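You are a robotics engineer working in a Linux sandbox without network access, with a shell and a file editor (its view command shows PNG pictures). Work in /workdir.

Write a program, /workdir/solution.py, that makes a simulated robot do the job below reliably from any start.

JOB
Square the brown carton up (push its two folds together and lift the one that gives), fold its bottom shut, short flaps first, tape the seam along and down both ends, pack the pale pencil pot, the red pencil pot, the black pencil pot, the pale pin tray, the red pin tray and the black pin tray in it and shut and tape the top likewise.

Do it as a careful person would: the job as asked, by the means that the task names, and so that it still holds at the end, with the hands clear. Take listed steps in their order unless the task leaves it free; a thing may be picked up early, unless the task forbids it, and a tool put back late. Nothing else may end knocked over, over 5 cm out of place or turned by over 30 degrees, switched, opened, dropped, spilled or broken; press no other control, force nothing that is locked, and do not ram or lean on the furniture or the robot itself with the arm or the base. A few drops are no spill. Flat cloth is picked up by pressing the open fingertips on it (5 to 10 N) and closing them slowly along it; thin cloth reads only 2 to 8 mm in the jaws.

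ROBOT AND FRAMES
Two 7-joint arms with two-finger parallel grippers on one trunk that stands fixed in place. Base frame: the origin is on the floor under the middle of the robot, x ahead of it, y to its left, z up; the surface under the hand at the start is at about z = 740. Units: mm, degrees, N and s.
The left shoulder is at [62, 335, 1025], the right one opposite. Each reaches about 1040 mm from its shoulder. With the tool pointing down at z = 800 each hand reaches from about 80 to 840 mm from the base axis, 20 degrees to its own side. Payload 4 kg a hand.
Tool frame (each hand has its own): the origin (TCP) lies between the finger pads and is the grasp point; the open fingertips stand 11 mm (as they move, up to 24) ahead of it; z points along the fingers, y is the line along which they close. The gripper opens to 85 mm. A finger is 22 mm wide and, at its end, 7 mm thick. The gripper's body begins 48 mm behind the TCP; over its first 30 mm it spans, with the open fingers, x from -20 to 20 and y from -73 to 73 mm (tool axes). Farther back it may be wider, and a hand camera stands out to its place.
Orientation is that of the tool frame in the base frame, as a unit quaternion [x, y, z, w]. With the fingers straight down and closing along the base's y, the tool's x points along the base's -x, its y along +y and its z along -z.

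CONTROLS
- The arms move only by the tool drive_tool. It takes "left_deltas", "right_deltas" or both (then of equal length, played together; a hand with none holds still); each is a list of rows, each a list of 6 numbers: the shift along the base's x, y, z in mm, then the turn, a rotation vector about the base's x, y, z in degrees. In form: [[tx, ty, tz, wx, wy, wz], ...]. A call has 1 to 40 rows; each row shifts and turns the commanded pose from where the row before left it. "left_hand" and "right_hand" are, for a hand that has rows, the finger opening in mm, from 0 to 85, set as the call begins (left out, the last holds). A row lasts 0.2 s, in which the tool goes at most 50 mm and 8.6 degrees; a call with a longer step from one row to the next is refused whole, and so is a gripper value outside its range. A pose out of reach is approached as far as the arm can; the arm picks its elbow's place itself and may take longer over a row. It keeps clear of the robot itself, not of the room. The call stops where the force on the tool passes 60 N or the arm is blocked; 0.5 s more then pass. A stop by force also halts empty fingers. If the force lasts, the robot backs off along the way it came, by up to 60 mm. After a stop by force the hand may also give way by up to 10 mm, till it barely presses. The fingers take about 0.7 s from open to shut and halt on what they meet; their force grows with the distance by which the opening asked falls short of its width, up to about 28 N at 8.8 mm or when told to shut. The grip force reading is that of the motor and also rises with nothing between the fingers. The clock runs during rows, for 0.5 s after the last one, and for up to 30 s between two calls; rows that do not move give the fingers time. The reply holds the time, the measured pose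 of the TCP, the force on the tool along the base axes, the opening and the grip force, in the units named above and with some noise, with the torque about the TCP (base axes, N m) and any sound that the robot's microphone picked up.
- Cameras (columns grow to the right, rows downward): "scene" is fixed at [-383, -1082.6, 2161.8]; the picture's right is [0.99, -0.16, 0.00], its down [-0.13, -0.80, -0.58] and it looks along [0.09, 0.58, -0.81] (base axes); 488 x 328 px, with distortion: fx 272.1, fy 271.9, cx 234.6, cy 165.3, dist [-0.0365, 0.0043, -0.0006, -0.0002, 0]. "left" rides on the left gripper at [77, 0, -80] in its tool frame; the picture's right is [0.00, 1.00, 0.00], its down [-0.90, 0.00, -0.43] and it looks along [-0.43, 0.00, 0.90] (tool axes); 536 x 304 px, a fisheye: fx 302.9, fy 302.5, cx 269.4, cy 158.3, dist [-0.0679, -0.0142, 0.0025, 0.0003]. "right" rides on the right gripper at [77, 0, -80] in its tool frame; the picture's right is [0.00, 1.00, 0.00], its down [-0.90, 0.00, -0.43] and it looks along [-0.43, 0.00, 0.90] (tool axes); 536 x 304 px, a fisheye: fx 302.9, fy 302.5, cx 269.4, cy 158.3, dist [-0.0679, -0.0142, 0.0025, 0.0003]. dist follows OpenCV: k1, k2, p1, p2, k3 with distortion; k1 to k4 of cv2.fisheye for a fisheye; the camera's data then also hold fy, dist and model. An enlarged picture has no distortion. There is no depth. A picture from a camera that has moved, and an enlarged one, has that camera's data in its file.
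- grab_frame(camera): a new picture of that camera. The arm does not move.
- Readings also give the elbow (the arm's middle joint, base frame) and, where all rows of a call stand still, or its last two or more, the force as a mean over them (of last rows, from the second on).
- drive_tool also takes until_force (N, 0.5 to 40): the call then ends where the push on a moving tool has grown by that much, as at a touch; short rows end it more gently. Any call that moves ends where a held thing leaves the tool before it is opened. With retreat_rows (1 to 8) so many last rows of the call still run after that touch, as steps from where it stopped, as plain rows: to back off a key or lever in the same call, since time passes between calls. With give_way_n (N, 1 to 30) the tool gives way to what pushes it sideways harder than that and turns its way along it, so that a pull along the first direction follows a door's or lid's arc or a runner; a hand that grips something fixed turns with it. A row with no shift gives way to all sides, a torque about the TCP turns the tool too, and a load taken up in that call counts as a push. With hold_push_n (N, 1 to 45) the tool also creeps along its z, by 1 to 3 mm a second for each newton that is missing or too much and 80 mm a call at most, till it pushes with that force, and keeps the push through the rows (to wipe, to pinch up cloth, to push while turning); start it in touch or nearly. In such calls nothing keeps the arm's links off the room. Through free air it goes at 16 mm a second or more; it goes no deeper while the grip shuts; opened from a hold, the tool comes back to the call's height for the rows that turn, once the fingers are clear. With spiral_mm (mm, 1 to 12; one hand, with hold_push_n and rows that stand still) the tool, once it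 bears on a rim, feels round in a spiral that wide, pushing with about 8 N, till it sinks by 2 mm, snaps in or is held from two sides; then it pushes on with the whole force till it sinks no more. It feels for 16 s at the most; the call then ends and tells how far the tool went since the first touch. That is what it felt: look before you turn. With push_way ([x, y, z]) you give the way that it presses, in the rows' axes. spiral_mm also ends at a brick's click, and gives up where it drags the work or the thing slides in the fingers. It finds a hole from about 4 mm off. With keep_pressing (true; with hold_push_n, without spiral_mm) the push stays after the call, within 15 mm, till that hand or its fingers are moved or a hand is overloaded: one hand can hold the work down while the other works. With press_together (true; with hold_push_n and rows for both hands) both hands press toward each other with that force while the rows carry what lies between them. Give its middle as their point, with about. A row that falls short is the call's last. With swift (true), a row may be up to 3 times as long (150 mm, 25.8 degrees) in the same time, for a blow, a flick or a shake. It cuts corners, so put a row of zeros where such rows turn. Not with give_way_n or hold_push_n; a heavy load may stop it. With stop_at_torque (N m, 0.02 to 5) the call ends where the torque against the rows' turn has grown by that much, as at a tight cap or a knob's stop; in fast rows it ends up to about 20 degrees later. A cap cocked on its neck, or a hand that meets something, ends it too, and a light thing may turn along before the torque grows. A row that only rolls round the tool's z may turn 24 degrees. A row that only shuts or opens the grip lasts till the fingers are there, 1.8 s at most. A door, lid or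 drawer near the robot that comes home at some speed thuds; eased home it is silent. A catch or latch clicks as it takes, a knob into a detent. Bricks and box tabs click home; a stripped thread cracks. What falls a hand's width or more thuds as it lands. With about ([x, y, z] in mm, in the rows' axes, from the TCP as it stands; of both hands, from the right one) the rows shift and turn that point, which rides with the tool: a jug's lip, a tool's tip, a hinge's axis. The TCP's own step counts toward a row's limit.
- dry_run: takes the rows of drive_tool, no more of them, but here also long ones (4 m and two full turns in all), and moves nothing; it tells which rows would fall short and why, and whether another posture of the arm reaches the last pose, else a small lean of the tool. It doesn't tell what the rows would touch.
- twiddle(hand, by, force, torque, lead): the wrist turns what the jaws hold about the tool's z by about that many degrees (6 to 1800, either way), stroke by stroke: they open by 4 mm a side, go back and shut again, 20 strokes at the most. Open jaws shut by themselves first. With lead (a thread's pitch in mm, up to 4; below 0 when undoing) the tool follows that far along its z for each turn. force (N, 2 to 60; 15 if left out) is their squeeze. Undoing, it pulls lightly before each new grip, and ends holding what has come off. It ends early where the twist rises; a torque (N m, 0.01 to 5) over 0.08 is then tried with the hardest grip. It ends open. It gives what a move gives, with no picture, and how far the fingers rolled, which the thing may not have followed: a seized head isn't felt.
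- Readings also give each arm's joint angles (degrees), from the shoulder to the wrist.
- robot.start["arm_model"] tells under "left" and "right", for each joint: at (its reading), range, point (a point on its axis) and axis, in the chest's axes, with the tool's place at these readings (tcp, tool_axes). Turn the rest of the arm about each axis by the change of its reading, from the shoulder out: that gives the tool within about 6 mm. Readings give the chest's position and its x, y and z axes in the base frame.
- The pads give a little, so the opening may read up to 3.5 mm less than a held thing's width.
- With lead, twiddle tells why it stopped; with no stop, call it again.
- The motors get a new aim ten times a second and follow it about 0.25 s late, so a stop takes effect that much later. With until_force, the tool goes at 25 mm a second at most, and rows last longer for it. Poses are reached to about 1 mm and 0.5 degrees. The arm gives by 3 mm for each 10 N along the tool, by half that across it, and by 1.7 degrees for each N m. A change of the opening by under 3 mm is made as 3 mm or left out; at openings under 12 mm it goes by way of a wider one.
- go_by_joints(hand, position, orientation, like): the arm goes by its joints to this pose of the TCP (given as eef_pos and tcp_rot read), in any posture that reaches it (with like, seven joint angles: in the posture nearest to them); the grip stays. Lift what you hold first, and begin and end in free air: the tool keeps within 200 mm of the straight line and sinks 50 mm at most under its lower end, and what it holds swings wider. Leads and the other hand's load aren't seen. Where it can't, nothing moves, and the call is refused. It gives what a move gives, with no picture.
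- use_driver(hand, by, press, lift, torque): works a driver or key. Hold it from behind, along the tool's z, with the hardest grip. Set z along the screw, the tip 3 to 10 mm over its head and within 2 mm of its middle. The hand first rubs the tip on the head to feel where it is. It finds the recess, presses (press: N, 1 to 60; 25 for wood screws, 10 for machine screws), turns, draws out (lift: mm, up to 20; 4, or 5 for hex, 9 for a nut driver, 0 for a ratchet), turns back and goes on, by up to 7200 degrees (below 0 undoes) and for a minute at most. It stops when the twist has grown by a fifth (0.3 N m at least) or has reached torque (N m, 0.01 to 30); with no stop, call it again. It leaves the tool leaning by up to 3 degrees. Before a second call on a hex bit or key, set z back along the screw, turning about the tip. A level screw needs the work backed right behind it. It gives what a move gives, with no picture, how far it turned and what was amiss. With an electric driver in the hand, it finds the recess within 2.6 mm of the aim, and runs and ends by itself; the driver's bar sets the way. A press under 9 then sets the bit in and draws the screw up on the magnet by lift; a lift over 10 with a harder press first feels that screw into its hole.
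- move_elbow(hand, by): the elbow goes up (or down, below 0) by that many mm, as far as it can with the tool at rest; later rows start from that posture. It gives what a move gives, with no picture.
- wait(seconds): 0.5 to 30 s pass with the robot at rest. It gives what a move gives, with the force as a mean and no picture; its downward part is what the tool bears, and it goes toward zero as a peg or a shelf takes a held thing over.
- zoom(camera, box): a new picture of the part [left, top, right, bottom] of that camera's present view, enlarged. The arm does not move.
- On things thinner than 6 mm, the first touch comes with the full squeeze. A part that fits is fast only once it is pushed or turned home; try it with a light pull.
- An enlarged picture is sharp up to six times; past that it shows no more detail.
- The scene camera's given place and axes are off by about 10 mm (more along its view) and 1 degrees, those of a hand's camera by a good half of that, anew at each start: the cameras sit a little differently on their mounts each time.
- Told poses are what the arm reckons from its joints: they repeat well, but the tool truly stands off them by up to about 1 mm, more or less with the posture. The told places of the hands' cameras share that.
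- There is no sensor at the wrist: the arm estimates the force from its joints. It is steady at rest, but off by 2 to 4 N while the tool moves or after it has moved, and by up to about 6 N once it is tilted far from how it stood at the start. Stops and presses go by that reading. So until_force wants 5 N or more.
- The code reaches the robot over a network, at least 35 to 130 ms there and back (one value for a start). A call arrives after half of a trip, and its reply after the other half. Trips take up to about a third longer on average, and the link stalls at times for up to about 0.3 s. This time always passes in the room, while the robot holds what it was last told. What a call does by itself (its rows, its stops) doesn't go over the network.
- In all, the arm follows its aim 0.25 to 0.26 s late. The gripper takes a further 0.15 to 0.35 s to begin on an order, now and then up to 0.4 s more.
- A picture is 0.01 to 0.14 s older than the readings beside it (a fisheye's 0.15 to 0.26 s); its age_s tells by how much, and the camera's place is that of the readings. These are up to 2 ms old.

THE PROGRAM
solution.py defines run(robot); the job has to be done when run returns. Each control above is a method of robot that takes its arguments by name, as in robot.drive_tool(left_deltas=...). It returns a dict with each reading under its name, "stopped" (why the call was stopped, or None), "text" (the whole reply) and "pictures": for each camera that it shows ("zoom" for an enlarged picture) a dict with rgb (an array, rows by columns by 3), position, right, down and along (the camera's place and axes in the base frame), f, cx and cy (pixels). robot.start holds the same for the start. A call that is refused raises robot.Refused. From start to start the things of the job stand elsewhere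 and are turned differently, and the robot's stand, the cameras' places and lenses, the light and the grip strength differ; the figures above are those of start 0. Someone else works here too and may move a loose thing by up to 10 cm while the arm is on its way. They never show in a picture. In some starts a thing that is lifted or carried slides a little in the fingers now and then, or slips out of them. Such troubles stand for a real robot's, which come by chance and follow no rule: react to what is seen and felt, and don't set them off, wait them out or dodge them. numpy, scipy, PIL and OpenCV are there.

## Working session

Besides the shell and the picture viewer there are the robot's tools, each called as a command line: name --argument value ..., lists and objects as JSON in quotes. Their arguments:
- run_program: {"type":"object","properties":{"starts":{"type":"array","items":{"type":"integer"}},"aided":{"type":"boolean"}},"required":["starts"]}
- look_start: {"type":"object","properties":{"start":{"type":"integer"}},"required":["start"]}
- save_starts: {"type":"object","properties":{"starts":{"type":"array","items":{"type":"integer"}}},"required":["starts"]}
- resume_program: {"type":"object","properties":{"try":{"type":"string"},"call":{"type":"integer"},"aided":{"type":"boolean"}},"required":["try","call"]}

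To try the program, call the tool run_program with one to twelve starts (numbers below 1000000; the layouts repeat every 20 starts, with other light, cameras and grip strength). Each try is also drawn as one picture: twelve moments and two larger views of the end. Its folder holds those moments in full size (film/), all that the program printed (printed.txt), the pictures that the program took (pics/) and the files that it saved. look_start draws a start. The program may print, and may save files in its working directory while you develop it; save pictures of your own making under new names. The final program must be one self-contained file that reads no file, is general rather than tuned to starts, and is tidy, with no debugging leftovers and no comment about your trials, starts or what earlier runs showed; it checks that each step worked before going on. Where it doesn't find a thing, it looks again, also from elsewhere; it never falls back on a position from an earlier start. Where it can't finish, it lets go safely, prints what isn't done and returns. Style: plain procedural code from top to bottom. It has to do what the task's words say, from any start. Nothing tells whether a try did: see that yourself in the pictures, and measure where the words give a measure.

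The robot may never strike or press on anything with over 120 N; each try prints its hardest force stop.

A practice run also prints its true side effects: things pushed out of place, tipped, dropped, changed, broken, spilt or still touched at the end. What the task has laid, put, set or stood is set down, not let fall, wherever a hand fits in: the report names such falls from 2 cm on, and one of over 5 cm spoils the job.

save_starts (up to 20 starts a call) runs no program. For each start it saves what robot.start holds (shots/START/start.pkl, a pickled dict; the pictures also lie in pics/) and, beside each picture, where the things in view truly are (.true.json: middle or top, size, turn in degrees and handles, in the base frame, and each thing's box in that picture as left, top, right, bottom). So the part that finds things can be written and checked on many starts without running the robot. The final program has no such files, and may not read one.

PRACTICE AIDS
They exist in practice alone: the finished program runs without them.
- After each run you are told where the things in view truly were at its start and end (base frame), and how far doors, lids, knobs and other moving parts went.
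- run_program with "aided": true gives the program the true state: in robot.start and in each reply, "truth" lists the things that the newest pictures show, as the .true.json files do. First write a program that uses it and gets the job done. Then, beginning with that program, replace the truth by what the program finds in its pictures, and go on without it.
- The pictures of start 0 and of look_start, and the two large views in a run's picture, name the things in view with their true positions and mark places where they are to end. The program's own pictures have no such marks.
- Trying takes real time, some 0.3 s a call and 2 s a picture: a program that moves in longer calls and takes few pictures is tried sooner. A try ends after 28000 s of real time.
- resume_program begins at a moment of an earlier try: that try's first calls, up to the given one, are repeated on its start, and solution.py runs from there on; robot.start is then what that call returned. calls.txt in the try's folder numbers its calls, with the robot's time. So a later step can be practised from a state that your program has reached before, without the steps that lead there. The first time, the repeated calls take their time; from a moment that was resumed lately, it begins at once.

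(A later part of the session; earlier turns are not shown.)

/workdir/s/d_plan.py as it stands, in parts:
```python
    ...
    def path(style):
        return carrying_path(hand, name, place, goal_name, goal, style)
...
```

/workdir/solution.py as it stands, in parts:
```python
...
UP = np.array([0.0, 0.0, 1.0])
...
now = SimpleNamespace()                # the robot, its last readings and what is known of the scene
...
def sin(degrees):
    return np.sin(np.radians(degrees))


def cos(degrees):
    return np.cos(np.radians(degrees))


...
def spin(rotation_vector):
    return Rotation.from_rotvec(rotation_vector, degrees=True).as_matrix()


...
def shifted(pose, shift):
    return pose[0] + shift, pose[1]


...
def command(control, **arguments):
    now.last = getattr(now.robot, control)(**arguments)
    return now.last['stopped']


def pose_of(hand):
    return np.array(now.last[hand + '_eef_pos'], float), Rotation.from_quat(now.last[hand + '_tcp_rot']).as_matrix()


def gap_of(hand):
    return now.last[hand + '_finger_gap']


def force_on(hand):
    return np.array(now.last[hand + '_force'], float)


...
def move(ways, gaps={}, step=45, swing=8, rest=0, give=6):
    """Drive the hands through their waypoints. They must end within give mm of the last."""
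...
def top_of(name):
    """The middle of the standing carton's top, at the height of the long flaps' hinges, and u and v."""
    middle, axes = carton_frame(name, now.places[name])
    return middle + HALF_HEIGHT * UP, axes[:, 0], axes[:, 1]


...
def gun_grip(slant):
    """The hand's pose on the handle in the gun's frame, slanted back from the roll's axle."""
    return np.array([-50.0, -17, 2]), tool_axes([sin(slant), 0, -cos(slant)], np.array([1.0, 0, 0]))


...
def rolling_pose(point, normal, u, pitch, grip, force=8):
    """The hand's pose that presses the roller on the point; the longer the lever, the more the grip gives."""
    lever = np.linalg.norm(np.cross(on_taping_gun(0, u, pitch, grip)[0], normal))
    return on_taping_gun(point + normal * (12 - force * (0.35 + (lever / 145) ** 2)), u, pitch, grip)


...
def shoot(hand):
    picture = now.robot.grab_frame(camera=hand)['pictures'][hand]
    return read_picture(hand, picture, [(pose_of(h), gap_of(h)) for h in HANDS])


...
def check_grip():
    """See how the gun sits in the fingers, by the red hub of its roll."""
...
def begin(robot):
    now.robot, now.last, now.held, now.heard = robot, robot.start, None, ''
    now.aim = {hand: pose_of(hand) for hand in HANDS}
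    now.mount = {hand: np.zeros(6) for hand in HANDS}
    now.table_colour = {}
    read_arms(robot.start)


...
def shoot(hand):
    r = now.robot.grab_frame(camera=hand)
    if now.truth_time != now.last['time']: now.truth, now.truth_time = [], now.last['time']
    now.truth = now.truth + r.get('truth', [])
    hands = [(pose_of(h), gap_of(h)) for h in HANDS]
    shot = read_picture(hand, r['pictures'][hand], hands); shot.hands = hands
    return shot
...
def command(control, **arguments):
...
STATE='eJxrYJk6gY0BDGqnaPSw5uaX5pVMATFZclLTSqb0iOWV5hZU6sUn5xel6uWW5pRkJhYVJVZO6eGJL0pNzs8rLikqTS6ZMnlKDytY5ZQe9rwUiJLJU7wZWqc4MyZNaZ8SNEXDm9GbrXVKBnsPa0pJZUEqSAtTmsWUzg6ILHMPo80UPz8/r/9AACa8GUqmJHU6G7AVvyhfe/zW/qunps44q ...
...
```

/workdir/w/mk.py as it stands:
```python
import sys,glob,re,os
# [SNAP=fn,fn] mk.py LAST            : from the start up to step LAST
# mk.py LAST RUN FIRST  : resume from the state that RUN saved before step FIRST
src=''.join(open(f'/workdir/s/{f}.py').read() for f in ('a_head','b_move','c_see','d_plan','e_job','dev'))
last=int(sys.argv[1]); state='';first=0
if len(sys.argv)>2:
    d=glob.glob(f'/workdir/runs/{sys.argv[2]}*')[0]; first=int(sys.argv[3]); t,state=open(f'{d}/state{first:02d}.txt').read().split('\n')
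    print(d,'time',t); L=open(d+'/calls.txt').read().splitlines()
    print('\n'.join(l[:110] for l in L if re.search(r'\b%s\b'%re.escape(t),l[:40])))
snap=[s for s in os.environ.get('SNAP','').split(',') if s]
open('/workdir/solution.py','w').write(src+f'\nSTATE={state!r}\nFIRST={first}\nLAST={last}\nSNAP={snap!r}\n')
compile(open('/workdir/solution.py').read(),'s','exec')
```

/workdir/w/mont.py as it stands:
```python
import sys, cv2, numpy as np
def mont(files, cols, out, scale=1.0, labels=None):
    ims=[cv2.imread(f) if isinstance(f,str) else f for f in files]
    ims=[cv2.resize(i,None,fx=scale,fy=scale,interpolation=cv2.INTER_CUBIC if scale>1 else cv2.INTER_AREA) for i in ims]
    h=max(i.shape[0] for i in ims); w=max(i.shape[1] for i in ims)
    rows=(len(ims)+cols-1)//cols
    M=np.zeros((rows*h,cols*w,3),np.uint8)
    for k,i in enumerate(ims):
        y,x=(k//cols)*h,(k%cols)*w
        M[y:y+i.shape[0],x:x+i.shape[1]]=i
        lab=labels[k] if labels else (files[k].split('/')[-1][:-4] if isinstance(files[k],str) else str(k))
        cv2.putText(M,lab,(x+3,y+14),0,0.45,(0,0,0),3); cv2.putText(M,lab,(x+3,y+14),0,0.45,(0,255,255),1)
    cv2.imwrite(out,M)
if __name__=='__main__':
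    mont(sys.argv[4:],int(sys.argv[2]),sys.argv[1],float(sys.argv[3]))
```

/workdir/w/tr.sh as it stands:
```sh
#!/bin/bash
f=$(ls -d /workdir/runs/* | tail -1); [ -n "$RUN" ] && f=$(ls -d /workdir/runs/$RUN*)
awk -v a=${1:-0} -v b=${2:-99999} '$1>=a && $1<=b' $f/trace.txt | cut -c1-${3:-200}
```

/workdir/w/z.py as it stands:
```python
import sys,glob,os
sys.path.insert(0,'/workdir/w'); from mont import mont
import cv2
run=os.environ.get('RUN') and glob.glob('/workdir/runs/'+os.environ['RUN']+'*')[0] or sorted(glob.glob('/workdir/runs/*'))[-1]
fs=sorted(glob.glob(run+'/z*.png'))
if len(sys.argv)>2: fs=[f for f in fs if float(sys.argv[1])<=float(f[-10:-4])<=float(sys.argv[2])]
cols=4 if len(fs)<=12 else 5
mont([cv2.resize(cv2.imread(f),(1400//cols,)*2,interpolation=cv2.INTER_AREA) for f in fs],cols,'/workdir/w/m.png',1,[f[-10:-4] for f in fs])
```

```bash
cd /workdir; w/tr.sh 125; python3 w/z.py
```

```text
126.7 carry:13 L[ 414 -185 868] F[-1 -3 -2] g85 R[ 471 -486 865] F[ 1 -4 -2] g85 |lb=0 rb=-0 rt=-0 lt=0 bt=0 lw=90
128.9 shoot_from:2 L[ 414 -185 1090] F[-2 -2 -4] g85 R[ 471 -487 1090] F[ 2 -2 -1] g85 |lb=0 rb=-0 bb=0 fb=0 lt=0 rt=-0 lw=90
142.3 change_posture:3 L[ 329 -192 1106] F[-2 0 -1] g85 |rb=-0 lb=0 bb=0 fb=0 rt=-0 lt=0 lw=90
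145.5 change_posture:3 R[ 385 -510 1106] F[ 0 -3 -2] g85 |lb=0 rb=-0 fb=0 bb=0 lt=0 rt=-0 lw=90
146.7 shoot_from:2 L[ 330 -193 1106] F[-1 -1 -2] g85 R[ 385 -510 1106] F[ 0 -2 -2] g85 |lb=0 rb=-0 fb=0 bb=0 lt=0 rt=-0 lw=90
147.7 shoot_from:5 L[ 330 -193 1106] F[-1 -1 -2] g85 R[ 385 -510 1106] F[ 0 -2 -2] g85 |lb=0 rb=-0 fb=0 bb=0 lt=0 rt=-0 lw=90
149.3 fold_flaps:25 L[ 330 -193 1106] F[-1 -1 -2] g85 R[ 385 -510 1106] F[ 0 -2 -2] g85 |lb=0 rb=-0 fb=0 bb=0 lt=0 lw=90 [ 343 -353 869] y-80 t90
161.2 change_posture:3 L[ 433 -175 1091] F[-1 -3 -2] g85 |lb=0 rb=-0 bb=0 fb=0 lt=0 lw=90 [ 343 -353 869] y-80 t90
171.8 change_posture:3 R[ 477 -422 1090] F[ 1 -3 0] g85 |rb=-0 lb=0 bb=0 fb=0 rt=-0 lw=90 [ 343 -353 869] y-80 t90
173.5 fold_flaps:25 L[ 432 -175 1067] F[-2 -1 0] g0 R[ 477 -422 1058] F[ 1 -2 2] g85 |rb=-0 lb=0 bb=0 fb=0 rt=-0 lw=90 [ 343 -353 869] y-80 t90
174.9 fold_flaps:27 L[ 431 -174 997] F[-1 -1 -1] g0 R[ 477 -422 989] F[ 1 -2 0] g85 |rb=-0 lb=0 bb=0 fb=0 rt=-0 lw=90 [ 343 -353 869] y-80 t90
181.0 fold_flaps:28 L[ 446 -250 944] F[-4 1 6] g0 R[ 462 -333 923] F[ 1 -4 5] g88 |lb=86 bb=-6 rb=89 fb=-1 bt=5 lw=88 [ 339 -328 869] y-84 t90
185.2 fold_long:2 L[ 327 -272 1044] F[-3 -3 -1] g0 |bb=-1 rb=91 lb=87 fb=-1 bt=2 lw=88 [ 338 -325 869] y-83 t90
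187.1 fold_long:3 L[ 326 -272 1020] F[-1 -2 2] g0 |bb=-1 rb=91 fb=-1 lb=87 bt=2 lw=88 [ 338 -325 869] y-83 t90
191.5 fold_long:4 L[ 395 -259 942] F[ 0 -1 2] g0 |lb=90 bb=-1 rb=91 fb=89 bt=-0 lw=88 [ 336 -324 869] y-83 t90
193.9 fold_long:2 R[ 514 -368 1032] F[ 1 -2 1] g85 |lb=90 fb=89 bb=-1 rb=90 lt=0 ft=3 lw=88 [ 335 -324 869] y-83 t90
195.8 fold_long:3 R[ 514 -367 1009] F[ 1 -1 3] g85 |lb=90 fb=89 bb=-1 rb=90 lt=0 lw=88 [ 335 -324 869] y-83 t90
200.2 fold_long:4 R[ 450 -378 930] F[-1 -1 3] g85 |rb=90 lb=90 fb=89 bb=90 rt=-0 lw=88 [ 342 -325 869] y-82 t90
202.5 fold_flaps:31 L[ 393 -259 1030] F[-1 -2 -1] g0 R[ 451 -378 1018] F[1 0 1] g85 |bb=44 rb=88 fb=52 lb=89 rt=-0 lw=88 [ 334 -324 869] y-84 t90
203.8 shoot_from:2 L[ 392 -260 1089] F[-2 0 -1] g0 R[ 450 -378 1090] F[ 1 -2 0] g85 |bb=44 fb=52 lb=89 rb=88 lt=0 lw=88 [ 334 -324 869] y-84 t90
205.9 shoot_from:2 L[ 333 -190 1105] F[-1 0 -1] g85 R[ 391 -507 1107] F[ 0 -2 -2] g85 |fb=52 lb=89 rb=88 bb=44 lt=0 lw=88 [ 334 -324 869] y-84 t90
206.9 shoot_from:5 L[ 333 -190 1105] F[-1 0 -1] g85 R[ 391 -507 1107] F[ 0 -2 -3] g85 |fb=52 lb=89 rb=88 bb=44 lt=0 lw=88 [ 334 -324 869] y-84 t90
208.6 come_near:4 R[ 391 -507 1107] F[ 0 -2 -2] g85 |fb=52 lb=89 rb=88 bb=44 lt=0 lw=88 [ 334 -324 869] y-84 t90
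219.8 change_posture:3 R[ 285 -646 1090] F[ 0 -1 -4] g85 |fb=52 lb=89 bb=44 rb=88 lt=0 lw=88 [ 334 -324 869] y-84 t90
222.0 come_near:4 R[ 285 -646 852] F[ 0 -2 -2] g45 |fb=52 lb=89 bb=44 rb=88 rt=-0 lw=88 [ 334 -324 869] y-84 t90
224.8 grip_gun:7 R[ 346 -635 772] F[ 2 -2 0] g45 |fb=52 lb=89 bb=44 rb=88 rt=-0 lw=88 [ 334 -324 869] y-84 t90
227.4 grip_gun:8 R[ 346 -636 771] F[ 1 -2 -3] g22 |fb=52 lb=89 bb=44 rb=88 rt=-0 lw=88 [ 334 -324 869] y-84 t90
229.4 tape_seam:20 R[ 346 -635 831] F[ 2 -1 -9] g22 |fb=52 lb=89 bb=44 rb=88 rt=-0 lw=88 [ 334 -324 869] y-84 t90 [ 392 -608 829] y11 t1
232.0 tape_seam:21 R[ 346 -635 1201] F[ 0 -1 -7] g22 |fb=52 lb=89 bb=44 rb=88 lt=0 lw=88 [ 334 -324 869] y-84 t90 [ 392 -608 1199] y11 t1
238.3 tape_seam:21 R[ 446 -610 1117] F[ 0 -1 -8] g22 |fb=52 lb=89 bb=44 rb=88 lw=88 [ 334 -324 869] y-84 t90 [ 448 -603 1064] y98 t89
239.5 tape_seam:26 L[ 333 -190 1105] F[ 0 -1 0] g85 |fb=52 lb=89 bb=44 rb=88 lw=88 [ 334 -324 869] y-84 t90 [ 448 -603 1064] y98 t89
243.4 tape_seam:26 L[ 408 -252 1022] F[-3 0 0] g85 |lb=89 fb=52 bb=44 rb=88 lw=88 [ 334 -324 869] y-84 t90 [ 448 -603 1064] y98 t89
246.0 tape_seam:27 L[ 409 -254 948] F[-2 -3 8] g87 |lb=89 fb=70 bb=70 rb=89 lt=0 lw=88 [ 334 -324 869] y-84 t90 [ 448 -603 1064] y98 t89
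248.1 tape_seam:28 L[ 409 -255 932] F[-4 1 20] g88 |lb=90 fb=90 bb=90 rb=90 lt=0 lw=88 [ 334 -324 869] y-84 t90 [ 447 -603 1064] y98 t89
249.9 tape_seam:29 R[ 437 -598 1011] F[ 0 -2 -7] g22 |lb=90 fb=90 bb=90 rb=90 lt=0 lw=88 [ 335 -324 869] y-84 t90 [ 438 -585 959] y96 t90
252.6 tape_seam:30 R[ 433 -568 1012] F[ 3 -10 -6] g22 |lb=90 fb=90 bb=90 rb=90 lt=0 lw=88 [ 335 -324 869] y-84 t90 [ 435 -558 960] y96 t90
261.4 tape_seam:31 R[ 421 -450 1081] F[ 0 -4 -3] g22 |lb=90 fb=90 bb=90 rb=90 lt=0 lw=88 [ 335 -324 869] y-84 t90 [ 422 -439 1028] y97 t89 heard: rip, rip, rip, rip, rip, rip
262.6 tape_seam:31 R[ 420 -439 1081] F[ 1 -3 -3] g22 |lb=90 fb=90 bb=90 rb=90 lt=0 lw=88 [ 335 -324 869] y-84 t90 [ 421 -429 1029] y97 t89 heard: rip
264.5 tape_seam:32 L[ 408 -252 972] F[-1 0 -1] g85 |lb=90 fb=90 bb=90 rb=90 lt=0 lw=88 [ 334 -324 869] y-84 t90 [ 421 -429 1028] y97 t89
268.1 tape_seam:33 L[ 478 -237 948] F[-2 0 -1] g0 |lb=90 bb=90 fb=90 rb=90 lt=0 lw=88 [ 334 -324 869] y-84 t90 [ 421 -429 1028] y97 t89
270.2 tape_seam:34 L[ 479 -237 940] F[-3 3 19] g0 |lb=90 bb=90 fb=90 rb=90 lt=0 lw=88 [ 336 -324 869] y-84 t90 [ 421 -429 1029] y97 t89
274.1 tape_seam:35 R[ 394 -190 1079] F[ 0 -2 -2] g22 |lb=90 bb=90 fb=90 rb=90 lt=0 lw=88 [ 337 -324 869] y-84 t90 [ 401 -240 1060] y-85 t90
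280.1 tape_seam:37 R[ 383 -80 1070] F[ 2 -2 3] g22 |lb=90 bb=90 fb=90 rb=90 lt=0 lw=88 [ 337 -324 869] y-84 t90 [ 391 -130 1055] y-84 t89 heard: rip, rip, rip
284.8 tape_seam:38 R[ 381 -63 1002] F[ 2 2 -6] g22 |lb=90 bb=90 fb=90 rb=90 lt=0 lw=88 [ 337 -324 869] y-84 t90 [ 388 -113 985] y-85 t90
288.2 tape_seam:40 R[ 371 31 1022] F[ 3 -2 -8] g22 |lb=90 bb=90 fb=90 rb=90 lt=0 lw=88 [ 337 -324 869] y-84 t90 [ 378 -20 1006] y-85 t90 heard: snap
290.1 tape_seam:42 L[ 478 -237 980] F[-2 -1 -3] g0 |lb=90 bb=90 fb=90 rb=90 lt=0 lw=88 [ 335 -324 869] y-84 t90 [ 378 -20 1006] y-85 t90
291.9 tape_seam:43 L[ 478 -87 1141] F[-1 -2 -1] g0 |lb=90 bb=90 fb=90 rb=90 lt=0 lw=88 [ 335 -324 869] y-84 t90 [ 378 -20 1006] y-85 t90
293.4 put_gun_down:2 R[ 371 30 1200] F[ 3 -2 -6] g22 |lb=90 bb=90 fb=90 rb=90 lt=0 lw=88 [ 335 -324 869] y-84 t90 [ 378 -21 1184] y-85 t90
296.9 put_gun_down:2 R[ 363 -158 1200] F[ 2 -1 -8] g22 |lb=90 bb=90 fb=90 rb=90 lt=0 lw=88 [ 335 -324 869] y-84 t90 [ 392 -202 1205] y-65 t72
```

```bash
cd /workdir; python3 w/z.py 240 300
```

```text
(no output)
```

View /workdir/w/m.png

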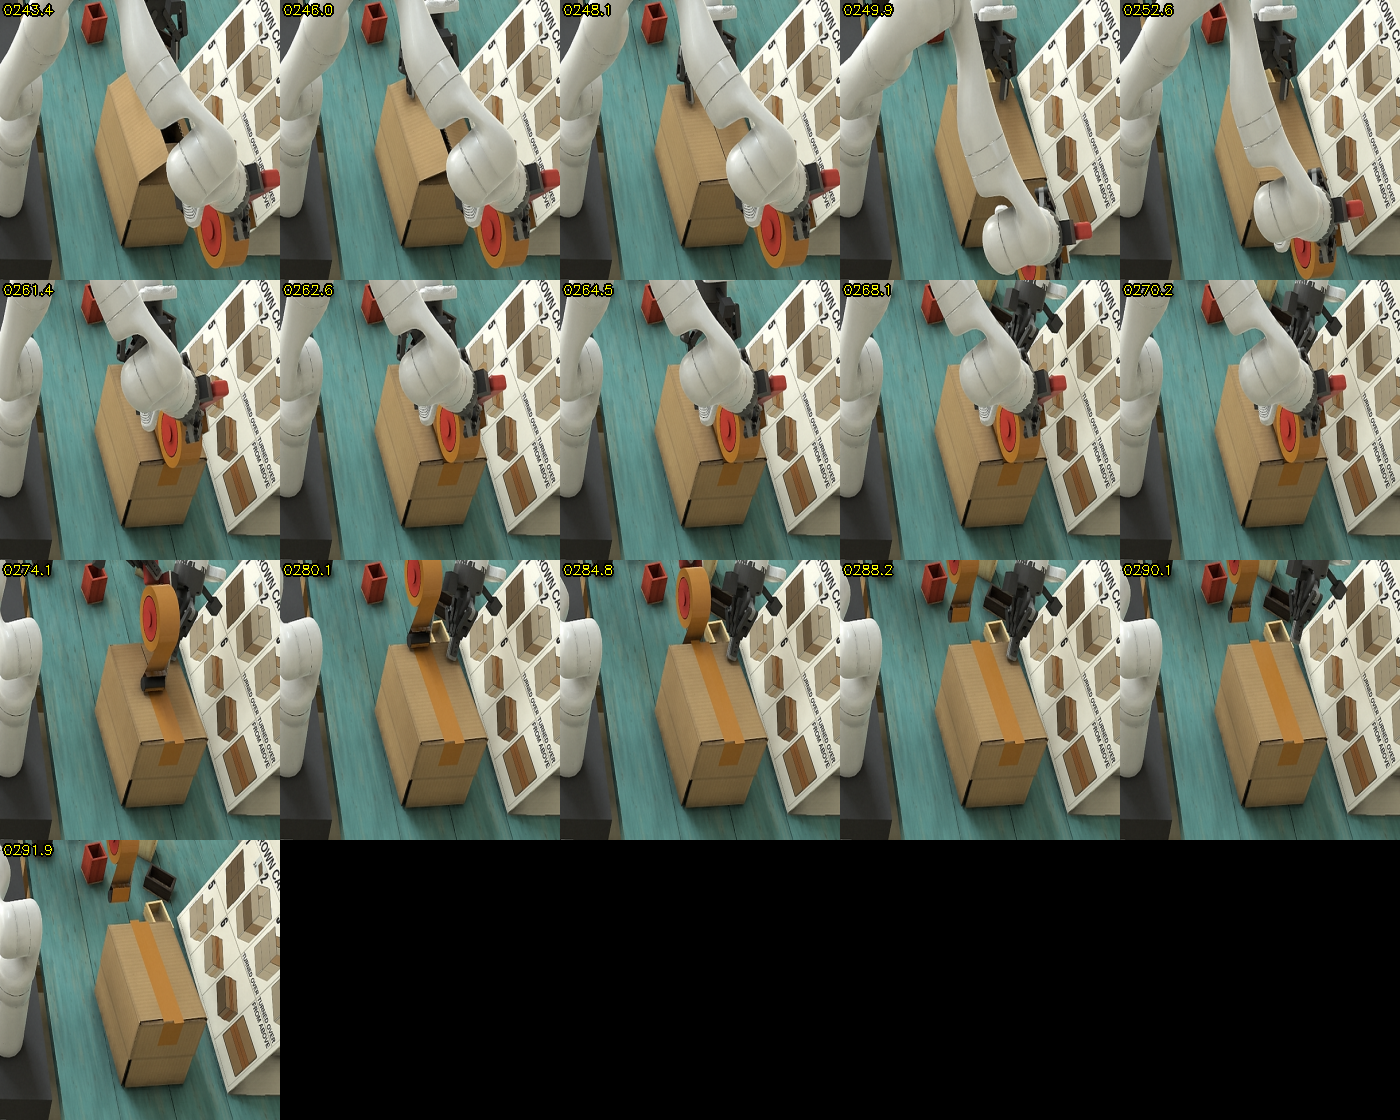

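```bash
cd /workdir; grep -n " 274.1 \| 280.1 " runs/045_start3/calls.txt; cat w/gun.py | cut -c1-200 | head -60; python3 w/mk.py 6 045 5
```

```text
119:119 274.1 s drive_tool
122:122 280.1 s drive_tool
ROLLER = np.array([141.5,-50.5,0.])
def gun_grip(gamma, xg=-55):
    z = np.array([sind(gamma),0,-cosd(gamma)]); x = np.array([cosd(gamma),0,sind(gamma)])
    return np.array([xg,-17,2.]), frame_zx(z, x)
def hand_for_gun(G, grip):
    return G[0]+G[1]@grip[0], G[1]@grip[1]
def gun_at(roller, s, phi):
    x = -(s*cosd(phi)+UP*sind(phi)); y = -s*sind(phi)+UP*cosd(phi)
    R = np.column_stack([x,y,np.cross(x,y)]); return roller-R@ROLLER, R
def gun_err(grip, tag=''):
    t = truth(S.pic).get('red tape gun')
    if not t: print(tag, 'gun not seen'); return
    p, R = pose('right'); Rg = R@grip[1].T; pg = p-Rg@grip[0]
    print(tag, 'centre', Rg.T@(np.array(t['centre'])-pg), 'handle', Rg.T@(np.array(t['handles'][0])-pg)-[-93.4,-17,0], 'tilt', t['tilt'], 'F', force('right'), S.last['right_wrist_torque'], 'gap', S.la
def regrip(grip):
    grab('right'); t = truth(S.pic)['red tape gun']
    p, R = pose('right'); Rg = R@grip[1].T; pg = p-Rg@grip[0]
    dc = Rg.T@(np.array(t['centre'])-pg); dh = Rg.T@(np.array(t['handles'][0])-pg)-[-93.4,-17,0]
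    S.slip = 'dh %s ry %.1f rz %.1f'%(dh, -(dc[2]-dh[2])/1.63, (dc[1]-dh[1])/1.63)
    Q = Rot.from_rotvec([0, -(dc[2]-dh[2])/93.4, (dc[1]-dh[1])/93.4]).as_matrix()
    return Q.T@(grip[0]-dc), Q.T@grip[1]
def roller_true(grip):
    g = regrip(grip); p, R = pose('right'); Rg = R@g[1].T
    return p+Rg@(ROLLER-g[0])
/workdir/runs/045_start3 time 206.9
81 206.9 s drive_tool
```

```bash
cd /workdir; cat >> solution.py <<'E'
def run(robot):
    begin(robot); now.count = 0; now.truth = []; now.truth_time = -1
    now.__dict__.update(pickle.loads(zlib.decompress(base64.b64decode(STATE))))
    g = gun_grip(50); now.grip = g[0] + [-4.8, -0.2, 7.7], spin([0, 1.4, -1]) @ g[1]; now.held = 'tape gun'
    top, u, v = top_of('inverted carton')
    def on_wall(end, height, pitch, force=8):
        return rolling_pose(top + end * 111.5 * u + height * UP, end * u, u, pitch, now.grip, force)
    def on_top(along, pitch, force=8):
        return rolling_pose(top + along * u + 1.5 * UP, UP, u, pitch, now.grip, force)
    def on_edge(end, angle, pitch):
        normal = end * u * cos(angle) + UP * sin(angle)
        return rolling_pose(top + end * 107.5 * u - 2.5 * UP + 4 * normal, normal, u, pitch, now.grip)
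    now.aim['right'] = on_top(-105, 38)
    print(top, u, now.aim['right'][0], pose_of('right')[0])
    for a in (60, 30, 0): move({'right': [on_edge(-1, a + 15, 36), on_edge(-1, a, 36)]}, step=5, swing=4, give=20, rest=1)
    h = -4
    for pitch, force in ((35, 8), (35, 12), (30, 8), (30, 12), (24, 8), (24, 12)):
        move({'right': [on_wall(-1, h, pitch, force), on_wall(-1, h - 9, pitch, force)]}, step=3, swing=4, give=20, rest=2); h -= 9
        shoot('right'); cv2.imwrite('z%06.1f.png' % now.last['time'], robot.grab_frame(camera='right')['pictures']['right']['rgb'][:, :, ::-1])
        print(pitch, force, now.last['right_mean force'], now.last['right_wrist_torque'], now.last['right_joint angles'])
    check_grip()
    move({'right': [shifted(now.aim['right'], -95 * u + 20 * UP)]}, step=8, give=20)
    cv2.imwrite('z%06.1f.png' % now.last['time'], robot.grab_frame(camera='right')['pictures']['right']['rgb'][:, :, ::-1])
E
```

```text
(no output)
```

resume_program --try "045_start3" --call 122 --aided true

```text
start 3: the program crashed; ended at 301 s after 22 calls; force stops 0; side effects: carton back bottom is still touched; picture: runs/046_start3/film.png
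truly, at the start (base frame, mm): brown carton middle [373.0, -155.0, 742.0], turned -90.0 degrees; pale pencil pot middle [572.0, 179.0, 775.0], turned -32.0 degrees; brown carton inside top [331.0, -155.0, 823.0], turned -90.0 degrees; red pencil pot middle [383.0, 103.0, 775.0], turned -168.0 degrees; black pencil pot middle [235.0, 185.0, 775.0], turned 3.0 degrees; pale pin tray middle [545.0, -47.0, 757.0], turned -80.0 degrees; red pin tray middle [345.0, 256.0, 757.0], turned 152.0 degrees; black pin tray middle [581.0, 64.0, 757.0], turned 144.0 degrees; leaflet middle [707.0, -235.0, 873.0], turned -90.0 degrees; brown carton front top flap middle [462.0, -155.0, 742.0], turned to 0.0 degrees (shut 90.0, open 0.0); brown carton left top flap middle [458.0, -125.0, 748.0], turned to 0.0 degrees (shut 90.0, open 0.0); brown carton back top flap middle [462.0, -315.0, 751.0], turned to 0.0 degrees (shut 90.0, open 0.0); brown carton left wall middle [373.0, -125.0, 748.0], turned to 2.0 degrees (shut 90.0, open 0.0); brown carton back wall middle [373.0, -315.0, 751.0], turned to 178.0 degrees (shut 90.0, open 0.0); brown carton left bottom flap middle [288.0, -125.0, 748.0], turned to 0.0 degrees (shut 90.0, open 0.0); brown carton front bottom flap middle [284.0, -155.0, 742.0], turned to 0.0 degrees (shut 90.0, open 0.0)
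truly, at the end (base frame, mm): brown carton middle [336.0, -325.0, 869.0], turned -84.0 degrees; pale pencil pot middle [572.0, 179.0, 775.0], turned -32.0 degrees; brown carton inside top [418.0, -317.0, 911.0], turned -84.0 degrees; red pencil pot middle [383.0, 103.0, 775.0], turned -168.0 degrees; black pencil pot middle [235.0, 185.0, 775.0], turned 3.0 degrees; pale pin tray middle [545.0, -47.0, 757.0], turned -80.0 degrees; red pin tray middle [345.0, 256.0, 757.0], turned 152.0 degrees; black pin tray middle [581.0, 64.0, 757.0], turned 144.0 degrees; brown carton left bottom flap middle [409.0, -249.0, 914.0], turned to 88.8 degrees (shut 90.0, open 0.0); brown carton back bottom flap middle [461.0, -318.0, 928.0], turned to 74.1 degrees (shut 90.0, open 0.0); brown carton back wall middle [500.0, -314.0, 869.0], turned to 92.2 degrees (shut 90.0, open 0.0); brown carton left wall middle [406.0, -208.0, 869.0], turned to 87.8 degrees (shut 90.0, open 0.0); brown carton front bottom flap middle [368.0, -322.0, 942.0], turned to 52.5 degrees (shut 90.0, open 0.0); brown carton right bottom flap middle [427.0, -390.0, 914.0], turned to 89.3 degrees (shut 90.0, open 0.0); brown carton left top flap middle [406.0, -208.0, 784.0], turned to 0.0 degrees (shut 90.0, open 0.0); brown carton back top flap middle [498.0, -314.0, 780.0], turned to 2.1 degrees (shut 90.0, open 0.0)
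truly, parts that move: brown carton front top flap turns from 90 (shut) to 0 (open) degrees: 0 at the start, 0 to 2.9 on the way, 0.4 at the end; brown carton left top flap turns from 90 (shut) to 0 (open) degrees: 0 at the start, 0 to 0 on the way, 0 at the end; brown carton back top flap turns from 90 (shut) to 0 (open) degrees: 0 at the start, -0.5 to 5.1 on the way, 2.1 at the end; brown carton left wall turns from 90 (shut) to 0 (open) degrees: 2 at the start, 2 to 90.7 on the way, 87.8 at the end; brown carton back wall turns from 90 (shut) to 0 (open) degrees: 178 at the start, 89.4 to 178 on the way, 92.2 at the end; brown carton left bottom flap turns from 90 (shut) to 0 (open) degrees: 0 at the start, 0 to 90 on the way, 88.8 at the end; brown carton front bottom flap turns from 90 (shut) to 0 (open) degrees: 0 at the start, -1.2 to 90.3 on the way, 52.5 at the end; brown carton back bottom flap turns from 90 (shut) to 0 (open) degrees: 0 at the start, -6.4 to 90.3 on the way, 74.1 at the end
[ 416.5 -318.3  917. ] [ 0.1 -1.   0. ] [ 381.7  -81.4 1067.9] [ 383.7  -81.1 1067.4]
35 8 [2.17, -1.49, -1.46] [0.11, -0.14, 0.12] [-76.9, -101.4, -39.4, 101.5, 125.9, -87.1, 37.5]
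35 12 [1.79, -0.26, -1.48] [0.14, -0.02, -0.02] [-77.5, -103.2, -38.4, 103.0, 124.4, -87.8, 38.7]
30 8 [1.28, -1.15, -1.71] [0.29, -0.2, 0.13] [-79.0, -109.4, -36.1, 99.8, 122.9, -91.8, 37.7]
30 12 [2.12, -0.61, -1.97] [0.14, -0.21, 0.01] [-79.9, -111.3, -34.6, 101.2, 121.5, -92.9, 38.7]
24 8 [1.17, -1.4, -1.41] [0.11, -0.15, 0.17] [-81.4, -117.6, -31.9, 96.9, 120.2, -97.1, 36.7]
24 12 [2.57, -2.22, -1.65] [0.25, -0.1, 0.12] [-81.1, -118.8, -32.5, 98.0, 119.7, -96.7, 36.5]
  301 grip [0. 0. 0. 0. 0. 0.] 0.00 
Traceback (most recent call last):
  File "solution.py", line 1303, in run
    check_grip()
    ~~~~~~~~~~^^
  File "solution.py", line 966, in check_grip
    raise Failed('the tape gun has turned in the fingers')
<run_path>.Failed: the tape gun has turned in the fingers
```

```bash
cd /workdir; w/tr.sh | sed 's/|.*lw/lw/'; python3 w/mont.py w/m.png 3 0.87 $(ls -d runs/* | tail -1)/z*.png
```

```text
281.2 run:14 R[ 382 -68 1067] F[ 3 0 -2] g0 lw=88
282.5 run:14 R[ 381 -63 1062] F[ 1 0 -2] g0 lw=88
283.7 run:14 R[ 382 -68 1056] F[ 2 -1 -2] g0 lw=88
285.9 run:17 R[ 382 -65 1044] F[ 2 -2 -1] g0 lw=88
288.4 run:17 R[ 382 -70 1035] F[ 2 0 -1] g0 lw=88 [ 336 -325 869] y-84 t90
292.1 run:17 R[ 381 -53 1013] F[ 1 -1 -2] g0 lw=88 [ 336 -325 869] y-84 t90
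294.6 run:17 R[ 381 -58 1005] F[ 2 -1 -2] g0 lw=88 [ 336 -325 869] y-84 t90
298.5 run:17 R[379 -39 979] F[ 1 -2 -2] g0 lw=88 [ 336 -325 869] y-84 t90
301.0 run:17 R[380 -44 970] F[ 2 -2 -2] g0 lw=88 [ 336 -325 869] y-84 t90
```

```bash
cd /workdir; ls runs/046_start3/film; sed -n '80,125p' runs/046_start3/calls.txt | tr '\n' ';' | cut -c1-1500; python3 - <<'E'
import cv2,glob,sys
sys.path.insert(0,'/workdir/w'); from mont import mont
fs=sorted(glob.glob('/workdir/runs/046_start3/film/*.png'))
mont([cv2.resize(cv2.imread(f)[140:440,360:660],(350,350)) for f in fs],4,'/workdir/w/m.png',1,[f.split('/')[-1] for f in fs])
E
```

```text
00_86s.png
01_96s.png
02_123s.png
03_142s.png
04_172s.png
05_181s.png
06_202s.png
07_220s.png
08_245s.png
09_261s.png
10_295s.png
11_301s.png
80 205.9 s drive_tool;81 206.9 s drive_tool;82 207.0 s grab_frame;83 207.1 s grab_frame;84 208.6 s drive_tool;85 219.8 s go_by_joints;86 222.0 s drive_tool;87 222.2 s grab_frame;88 224.8 s drive_tool;89 227.4 s drive_tool;90 229.4 s drive_tool;91 229.6 s zoom;92 232.0 s drive_tool;93 232.1 s zoom;94 237.3 s drive_tool;95 237.4 s zoom;96 237.6 s grab_frame;97 238.6 s drive_tool;98 238.7 s zoom;99 242.5 s drive_tool;100 242.6 s zoom;101 245.0 s drive_tool;102 245.2 s zoom;103 247.2 s drive_tool;104 247.3 s zoom;105 248.9 s drive_tool;106 249.1 s zoom;107 251.7 s drive_tool;108 251.8 s zoom;109 260.8 s drive_tool;110 260.9 s zoom;111 261.9 s drive_tool;112 262.0 s zoom;113 263.9 s drive_tool;114 264.0 s zoom;115 267.4 s drive_tool;116 267.5 s zoom;117 269.6 s drive_tool;118 269.7 s zoom;119 273.6 s drive_tool;120 273.8 s zoom;121 273.9 s grab_frame;122 279.6 s drive_tool;123 281.2 s drive_tool;124 282.5 s drive_tool;125 283.7 s drive_tool;
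```

View /workdir/w/m.png

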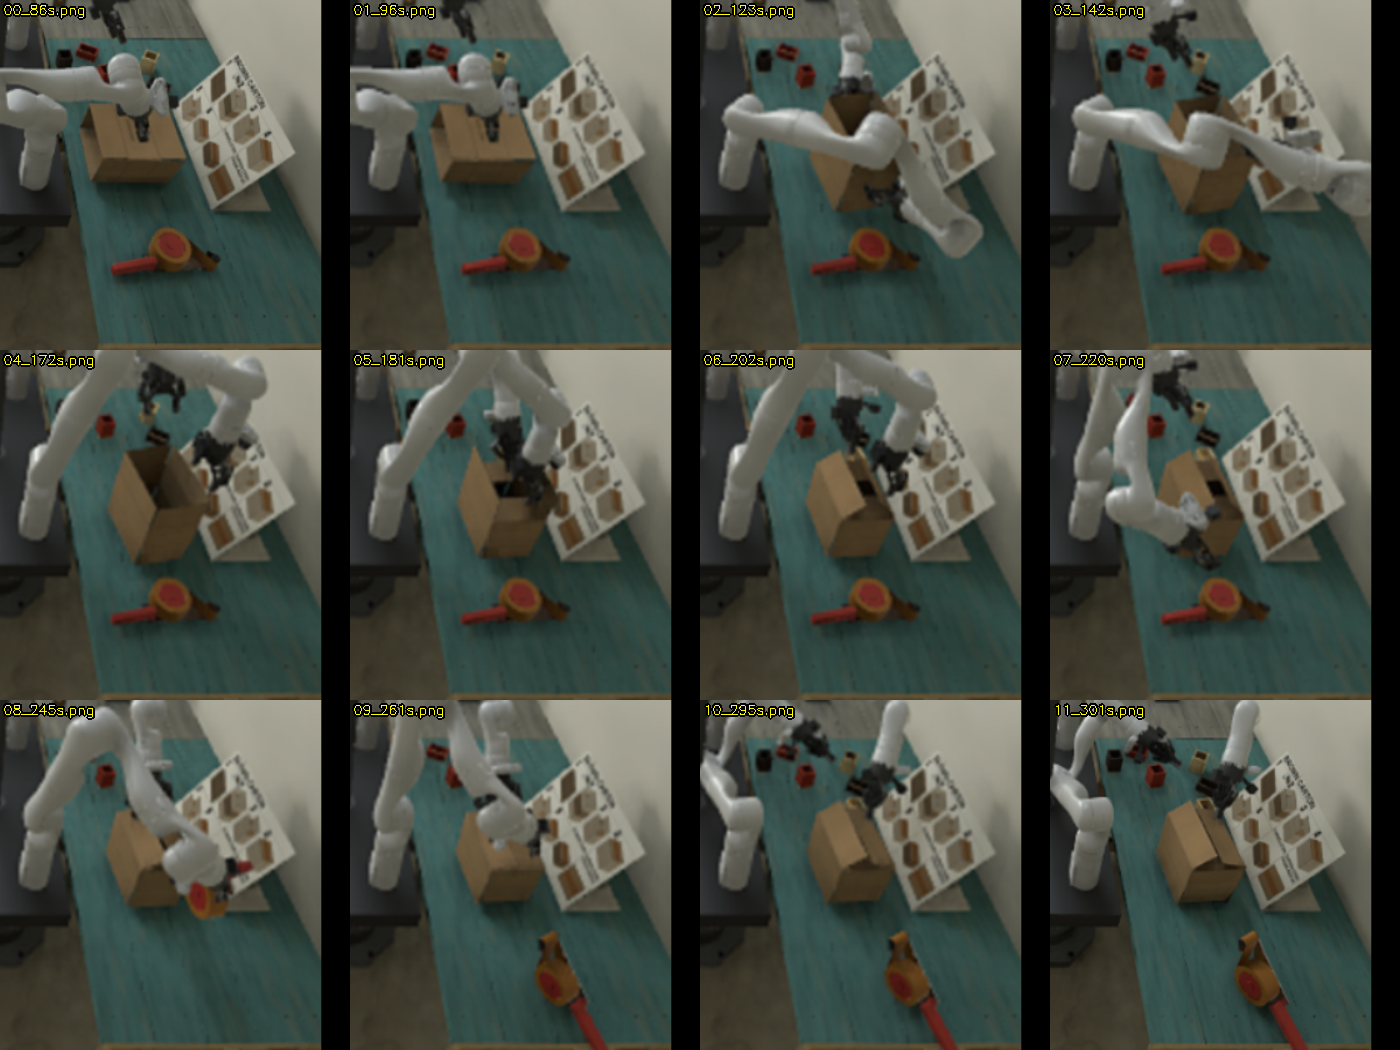

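```bash
cd /workdir; python3 w/mk.py 6 045 5 >/dev/null; cat >> solution.py <<'E'
def run(robot):
    begin(robot); now.count = 0; now.truth = []; now.truth_time = -1
    now.__dict__.update(pickle.loads(zlib.decompress(base64.b64decode(STATE))))
    now.held = 'tape gun'
    print(robot.start['text'][:100])
    for i in range(3):
        r = robot.grab_frame(camera='right'); cv2.imwrite('z%06.1f.png' % i, r['pictures']['right']['rgb'][:, :, ::-1])
        command('wait', seconds=1); print(now.last['time'], gap_of('right'), now.last['right_grasp_force'], force_on('right'), [(t['centre'], t['tilt']) for t in r['truth'] if 'gun' in t['name']])
E
```

```text
(no output)
```

resume_program --try "045_start3" --call 107 --aided true

```text
start 3: the program ran to its end; ended at 257 s after 6 calls; force stops 0; side effects: carton back bottom is still touched; carton front bottom is still touched; picture: runs/047_start3/film.png
truly, at the start (base frame, mm): brown carton middle [373.0, -155.0, 742.0], turned -90.0 degrees; pale pencil pot middle [572.0, 179.0, 775.0], turned -32.0 degrees; brown carton inside top [331.0, -155.0, 823.0], turned -90.0 degrees; red pencil pot middle [383.0, 103.0, 775.0], turned -168.0 degrees; black pencil pot middle [235.0, 185.0, 775.0], turned 3.0 degrees; pale pin tray middle [545.0, -47.0, 757.0], turned -80.0 degrees; red pin tray middle [345.0, 256.0, 757.0], turned 152.0 degrees; black pin tray middle [581.0, 64.0, 757.0], turned 144.0 degrees; leaflet middle [707.0, -235.0, 873.0], turned -90.0 degrees; brown carton front top flap middle [462.0, -155.0, 742.0], turned to 0.0 degrees (shut 90.0, open 0.0); brown carton left top flap middle [458.0, -125.0, 748.0], turned to 0.0 degrees (shut 90.0, open 0.0); brown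 carton back top flap middle [462.0, -315.0, 751.0], turned to 0.0 degrees (shut 90.0, open 0.0); brown carton left wall middle [373.0, -125.0, 748.0], turned to 2.0 degrees (shut 90.0, open 0.0); brown carton back wall middle [373.0, -315.0, 751.0], turned to 178.0 degrees (shut 90.0, open 0.0); brown carton left bottom flap middle [288.0, -125.0, 748.0], turned to 0.0 degrees (shut 90.0, open 0.0); brown carton front bottom flap middle [284.0, -155.0, 742.0], turned to 0.0 degrees (shut 90.0, open 0.0)
truly, at the end (base frame, mm): brown carton middle [335.0, -324.0, 869.0], turned -84.0 degrees; pale pencil pot middle [572.0, 179.0, 775.0], turned -32.0 degrees; brown carton inside top [416.0, -316.0, 911.0], turned -84.0 degrees; red pencil pot middle [383.0, 103.0, 775.0], turned -168.0 degrees; black pencil pot middle [235.0, 185.0, 775.0], turned 3.0 degrees; pale pin tray middle [545.0, -47.0, 757.0], turned -80.0 degrees; red pin tray middle [345.0, 256.0, 757.0], turned 152.0 degrees; black pin tray middle [581.0, 64.0, 757.0], turned 144.0 degrees; brown carton left bottom flap middle [408.0, -248.0, 913.0], turned to 90.0 degrees (shut 90.0, open 0.0); brown carton front bottom flap middle [375.0, -320.0, 917.0], turned to 90.3 degrees (shut 90.0, open 0.0); brown carton left wall middle [405.0, -207.0, 869.0], turned to 87.8 degrees (shut 90.0, open 0.0); brown carton back bottom flap middle [458.0, -317.0, 917.0], turned to 90.3 degrees (shut 90.0, open 0.0); brown carton back wall middle [498.0, -313.0, 869.0], turned to 92.2 degrees (shut 90.0, open 0.0); brown carton right bottom flap middle [425.0, -389.0, 913.0], turned to 90.0 degrees (shut 90.0, open 0.0); brown carton left top flap middle [405.0, -207.0, 784.0], turned to 0.0 degrees (shut 90.0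, open 0.0); brown carton front top flap middle [335.0, -324.0, 780.0], turned to 0.2 degrees (shut 90.0, open 0.0)
truly, parts that move: brown carton front top flap turns from 90 (shut) to 0 (open) degrees: 0 at the start, 0 to 2.9 on the way, 0.2 at the end; brown carton left top flap turns from 90 (shut) to 0 (open) degrees: 0 at the start, 0 to 0 on the way, 0 at the end; brown carton back top flap turns from 90 (shut) to 0 (open) degrees: 0 at the start, -0.5 to 5.1 on the way, 1.6 at the end; brown carton left wall turns from 90 (shut) to 0 (open) degrees: 2 at the start, 2 to 90.7 on the way, 87.8 at the end; brown carton back wall turns from 90 (shut) to 0 (open) degrees: 178 at the start, 89.4 to 178 on the way, 92.2 at the end; brown carton left bottom flap turns from 90 (shut) to 0 (open) degrees: 0 at the start, 0 to 90 on the way, 90 at the end; brown carton front bottom flap turns from 90 (shut) to 0 (open) degrees: 0 at the start, -1.2 to 90.3 on the way, 90.3 at the end; brown carton back bottom flap turns from 90 (shut) to 0 (open) degrees: 0 at the start, -6.4 to 90.3 on the way, 90.3 at the end
time: 251.6
left_eef_pos: [409.1, -254.4, 931.7]
left_tcp_rot: [0.708, -0.634, 0.233, 0.207]
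left_fo
253.4 0.0 16.2 [ 2.  -2.7 -3.7] []
255.2 0.0 15.9 [ 1.9 -2.7 -3.6] []
256.9 0.0 15.9 [ 2.  -2.7 -3.8] []
```

```bash
cd /workdir; ls runs/047_start3/pics runs/047_start3/film | tr '\n' ' '; sed -n '88,108p' runs/045_start3/calls.txt | tr '\n' ';'; echo;  sed -n '88,108p' runs/047_start3/calls.txt | tr '\n' ';'
```

```text
runs/047_start3/film: 00_86s.png 01_96s.png 02_110s.png 03_142s.png 04_161s.png 05_172s.png 06_181s.png 07_191s.png 08_202s.png 09_232s.png 10_245s.png 11_257s.png  runs/047_start3/pics: 135_right.json 135_right.png 137_right.json 137_right.png 139_right.json 139_right.png 88 224.8 s drive_tool;89 227.4 s drive_tool;90 229.4 s drive_tool;91 229.6 s zoom;92 232.0 s drive_tool;93 232.1 s zoom;94 238.3 s drive_tool;95 238.4 s zoom;96 238.5 s grab_frame;97 239.5 s drive_tool;98 239.6 s zoom;99 243.4 s drive_tool;100 243.5 s zoom;101 246.0 s drive_tool;102 246.1 s zoom;103 248.1 s drive_tool;104 248.2 s zoom;105 249.9 s drive_tool;106 250.0 s zoom;107 252.6 s drive_tool;108 252.8 s zoom;
88 224.8 s drive_tool;89 227.4 s drive_tool;90 229.4 s drive_tool;91 229.6 s zoom;92 231.9 s drive_tool;93 232.0 s zoom;94 237.3 s drive_tool;95 237.4 s zoom;96 237.5 s grab_frame;97 238.5 s drive_tool;98 238.6 s zoom;99 242.4 s drive_tool;100 242.5 s zoom;101 245.0 s drive_tool;102 245.1 s zoom;103 247.1 s drive_tool;104 247.2 s zoom;105 248.9 s drive_tool;106 249.0 s zoom;107 251.6 s drive_tool;108 251.7 s grab_frame;
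```

```bash
cd /workdir; python3 w/mk.py 6 045 5 >/dev/null; cat >> solution.py <<'E'
def run(robot):
    begin(robot); now.count = 0; now.truth = []; now.truth_time = -1
    now.__dict__.update(pickle.loads(zlib.decompress(base64.b64decode(STATE))))
    now.held = 'tape gun'
    print('\n'.join(l for l in robot.start['text'].split('\n') if not l.startswith(('left', 'chest'))))
    for i in range(9):
        r = robot.grab_frame(camera='right'); cv2.imwrite('z%06.1f.png' % now.last['time'], r['pictures']['right']['rgb'][:, :, ::-1])
        command('wait', seconds=1.5); print(now.last['time'], gap_of('right'), now.last['right_grasp_force'], force_on('right'), now.last['right_wrist_torque'], [(t['centre'], t['tilt']) for t in r['truth'] if 'gun' in t['name']])
E
```

```text
(no output)
```

resume_program --try "045_start3" --call 94 --aided true

```text
start 3: the program ran to its end; ended at 258 s after 18 calls; force stops 0; side effects: tape gun is still touched; picture: runs/048_start3/film.png
truly, at the start (base frame, mm): brown carton middle [373.0, -155.0, 742.0], turned -90.0 degrees; pale pencil pot middle [572.0, 179.0, 775.0], turned -32.0 degrees; brown carton inside top [331.0, -155.0, 823.0], turned -90.0 degrees; red pencil pot middle [383.0, 103.0, 775.0], turned -168.0 degrees; black pencil pot middle [235.0, 185.0, 775.0], turned 3.0 degrees; pale pin tray middle [545.0, -47.0, 757.0], turned -80.0 degrees; red pin tray middle [345.0, 256.0, 757.0], turned 152.0 degrees; black pin tray middle [581.0, 64.0, 757.0], turned 144.0 degrees; leaflet middle [707.0, -235.0, 873.0], turned -90.0 degrees; brown carton front top flap middle [462.0, -155.0, 742.0], turned to 0.0 degrees (shut 90.0, open 0.0); brown carton left top flap middle [458.0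, -125.0, 748.0], turned to 0.0 degrees (shut 90.0, open 0.0); brown carton back top flap middle [462.0, -315.0, 751.0], turned to 0.0 degrees (shut 90.0, open 0.0); brown carton left wall middle [373.0, -125.0, 748.0], turned to 2.0 degrees (shut 90.0, open 0.0); brown carton back wall middle [373.0, -315.0, 751.0], turned to 178.0 degrees (shut 90.0, open 0.0); brown carton left bottom flap middle [288.0, -125.0, 748.0], turned to 0.0 degrees (shut 90.0, open 0.0); brown carton front bottom flap middle [284.0, -155.0, 742.0], turned to 0.0 degrees (shut 90.0, open 0.0)
truly, at the end (base frame, mm): brown carton middle [334.0, -324.0, 869.0], turned -84.0 degrees; pale pencil pot middle [572.0, 179.0, 775.0], turned -32.0 degrees; brown carton inside top [415.0, -316.0, 911.0], turned -84.0 degrees; red pencil pot middle [383.0, 103.0, 775.0], turned -168.0 degrees; black pencil pot middle [235.0, 185.0, 775.0], turned 3.0 degrees; pale pin tray middle [545.0, -47.0, 757.0], turned -80.0 degrees; red pin tray middle [345.0, 256.0, 757.0], turned 152.0 degrees; black pin tray middle [581.0, 64.0, 757.0], turned 144.0 degrees; red tape gun middle [448.0, -603.0, 1064.0], turned 98.0 degrees; brown carton front bottom flap middle [366.0, -321.0, 942.0], turned to 51.5 degrees (shut 90.0, open 0.0); brown carton left bottom flap middle [407.0, -248.0, 914.0], turned to 88.7 degrees (shut 90.0, open 0.0); brown carton back bottom flap middle [469.0, -316.0, 946.0], turned to 44.0 degrees (shut 90.0, open 0.0); brown carton left wall middle [404.0, -207.0, 869.0], turned to 87.9 degrees (shut 90.0, open 0.0); brown carton right bottom flap middle [424.0, -389.0, 914.0], turned to 88.5 degrees (shut 90.0, open 0.0); brown carton right wall middle [427.0, -430.0, 869.0],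 turned to 87.9 degrees (shut 90.0, open 0.0); brown carton back wall middle [497.0, -313.0, 869.0], turned to 92.1 degrees (shut 90.0, open 0.0)
truly, parts that move: brown carton front top flap turns from 90 (shut) to 0 (open) degrees: 0 at the start, 0 to 2.9 on the way, 0.7 at the end; brown carton left top flap turns from 90 (shut) to 0 (open) degrees: 0 at the start, 0 to 0 on the way, 0 at the end; brown carton back top flap turns from 90 (shut) to 0 (open) degrees: 0 at the start, -0.5 to 5.1 on the way, -0.5 at the end; brown carton left wall turns from 90 (shut) to 0 (open) degrees: 2 at the start, 2 to 90.7 on the way, 87.9 at the end; brown carton back wall turns from 90 (shut) to 0 (open) degrees: 178 at the start, 89.4 to 178 on the way, 92.1 at the end; brown carton left bottom flap turns from 90 (shut) to 0 (open) degrees: 0 at the start, 0 to 89.7 on the way, 88.7 at the end; brown carton front bottom flap turns from 90 (shut) to 0 (open) degrees: 0 at the start, -1.2 to 89.3 on the way, 51.5 at the end; brown carton back bottom flap turns from 90 (shut) to 0 (open) degrees: 0 at the start, -6.4 to 89.8 on the way, 44 at the end
time: 237.3
right_eef_pos: [446.5, -609.0, 1116.3]
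right_tcp_rot: [0.03, 0.92, 0.222, 0.322]
right_force: [0.9, -2.0, -5.6]
right_wrist_torque: [0.18, -0.13, 0.33]
right_finger_gap: 22.4
right_grasp_force: 19.9
right_joint angles: [-72.1, 20.7, -12.1, 86.0, 137.6, -80.3, 66.8]
right_elbow: [100.0, -471.9, 1419.1]
right joints allow a turn about the tool's z of: [250.0, -130.0]
239.6 22.4 20.2 [ 0.9 -2.  -5.7] [0.19, -0.13, 0.33] [([448.0, -603.0, 1064.0], 89)]
241.9 22.4 20.3 [ 0.9 -1.9 -5.7] [0.17, -0.14, 0.33] [([448.0, -603.0, 1064.0], 89)]
244.1 22.4 19.3 [ 0.9 -2.  -5.8] [0.18, -0.14, 0.33] [([448.0, -603.0, 1064.0], 89)]
246.3 22.4 20.2 [ 1.  -2.  -5.7] [0.17, -0.12, 0.32] [([448.0, -603.0, 1064.0], 89)]
248.7 22.4 19.8 [ 1.  -2.  -5.7] [0.18, -0.1, 0.32] [([448.0, -603.0, 1064.0], 89)]
250.9 22.4 19.8 [ 1.  -1.9 -5.6] [0.15, -0.11, 0.31] [([448.0, -603.0, 1064.0], 89)]
253.2 22.4 20.0 [ 0.9 -1.9 -5.7] [0.17, -0.14, 0.31] [([448.0, -603.0, 1064.0], 89)]
255.4 22.4 19.8 [ 1.  -2.  -5.6] [0.18, -0.12, 0.33] [([448.0, -603.0, 1064.0], 89)]
257.7 22.4 19.6 [ 1.  -2.  -5.7] [0.19, -0.13, 0.32] [([448.0, -603.0, 1064.0], 89)]
```

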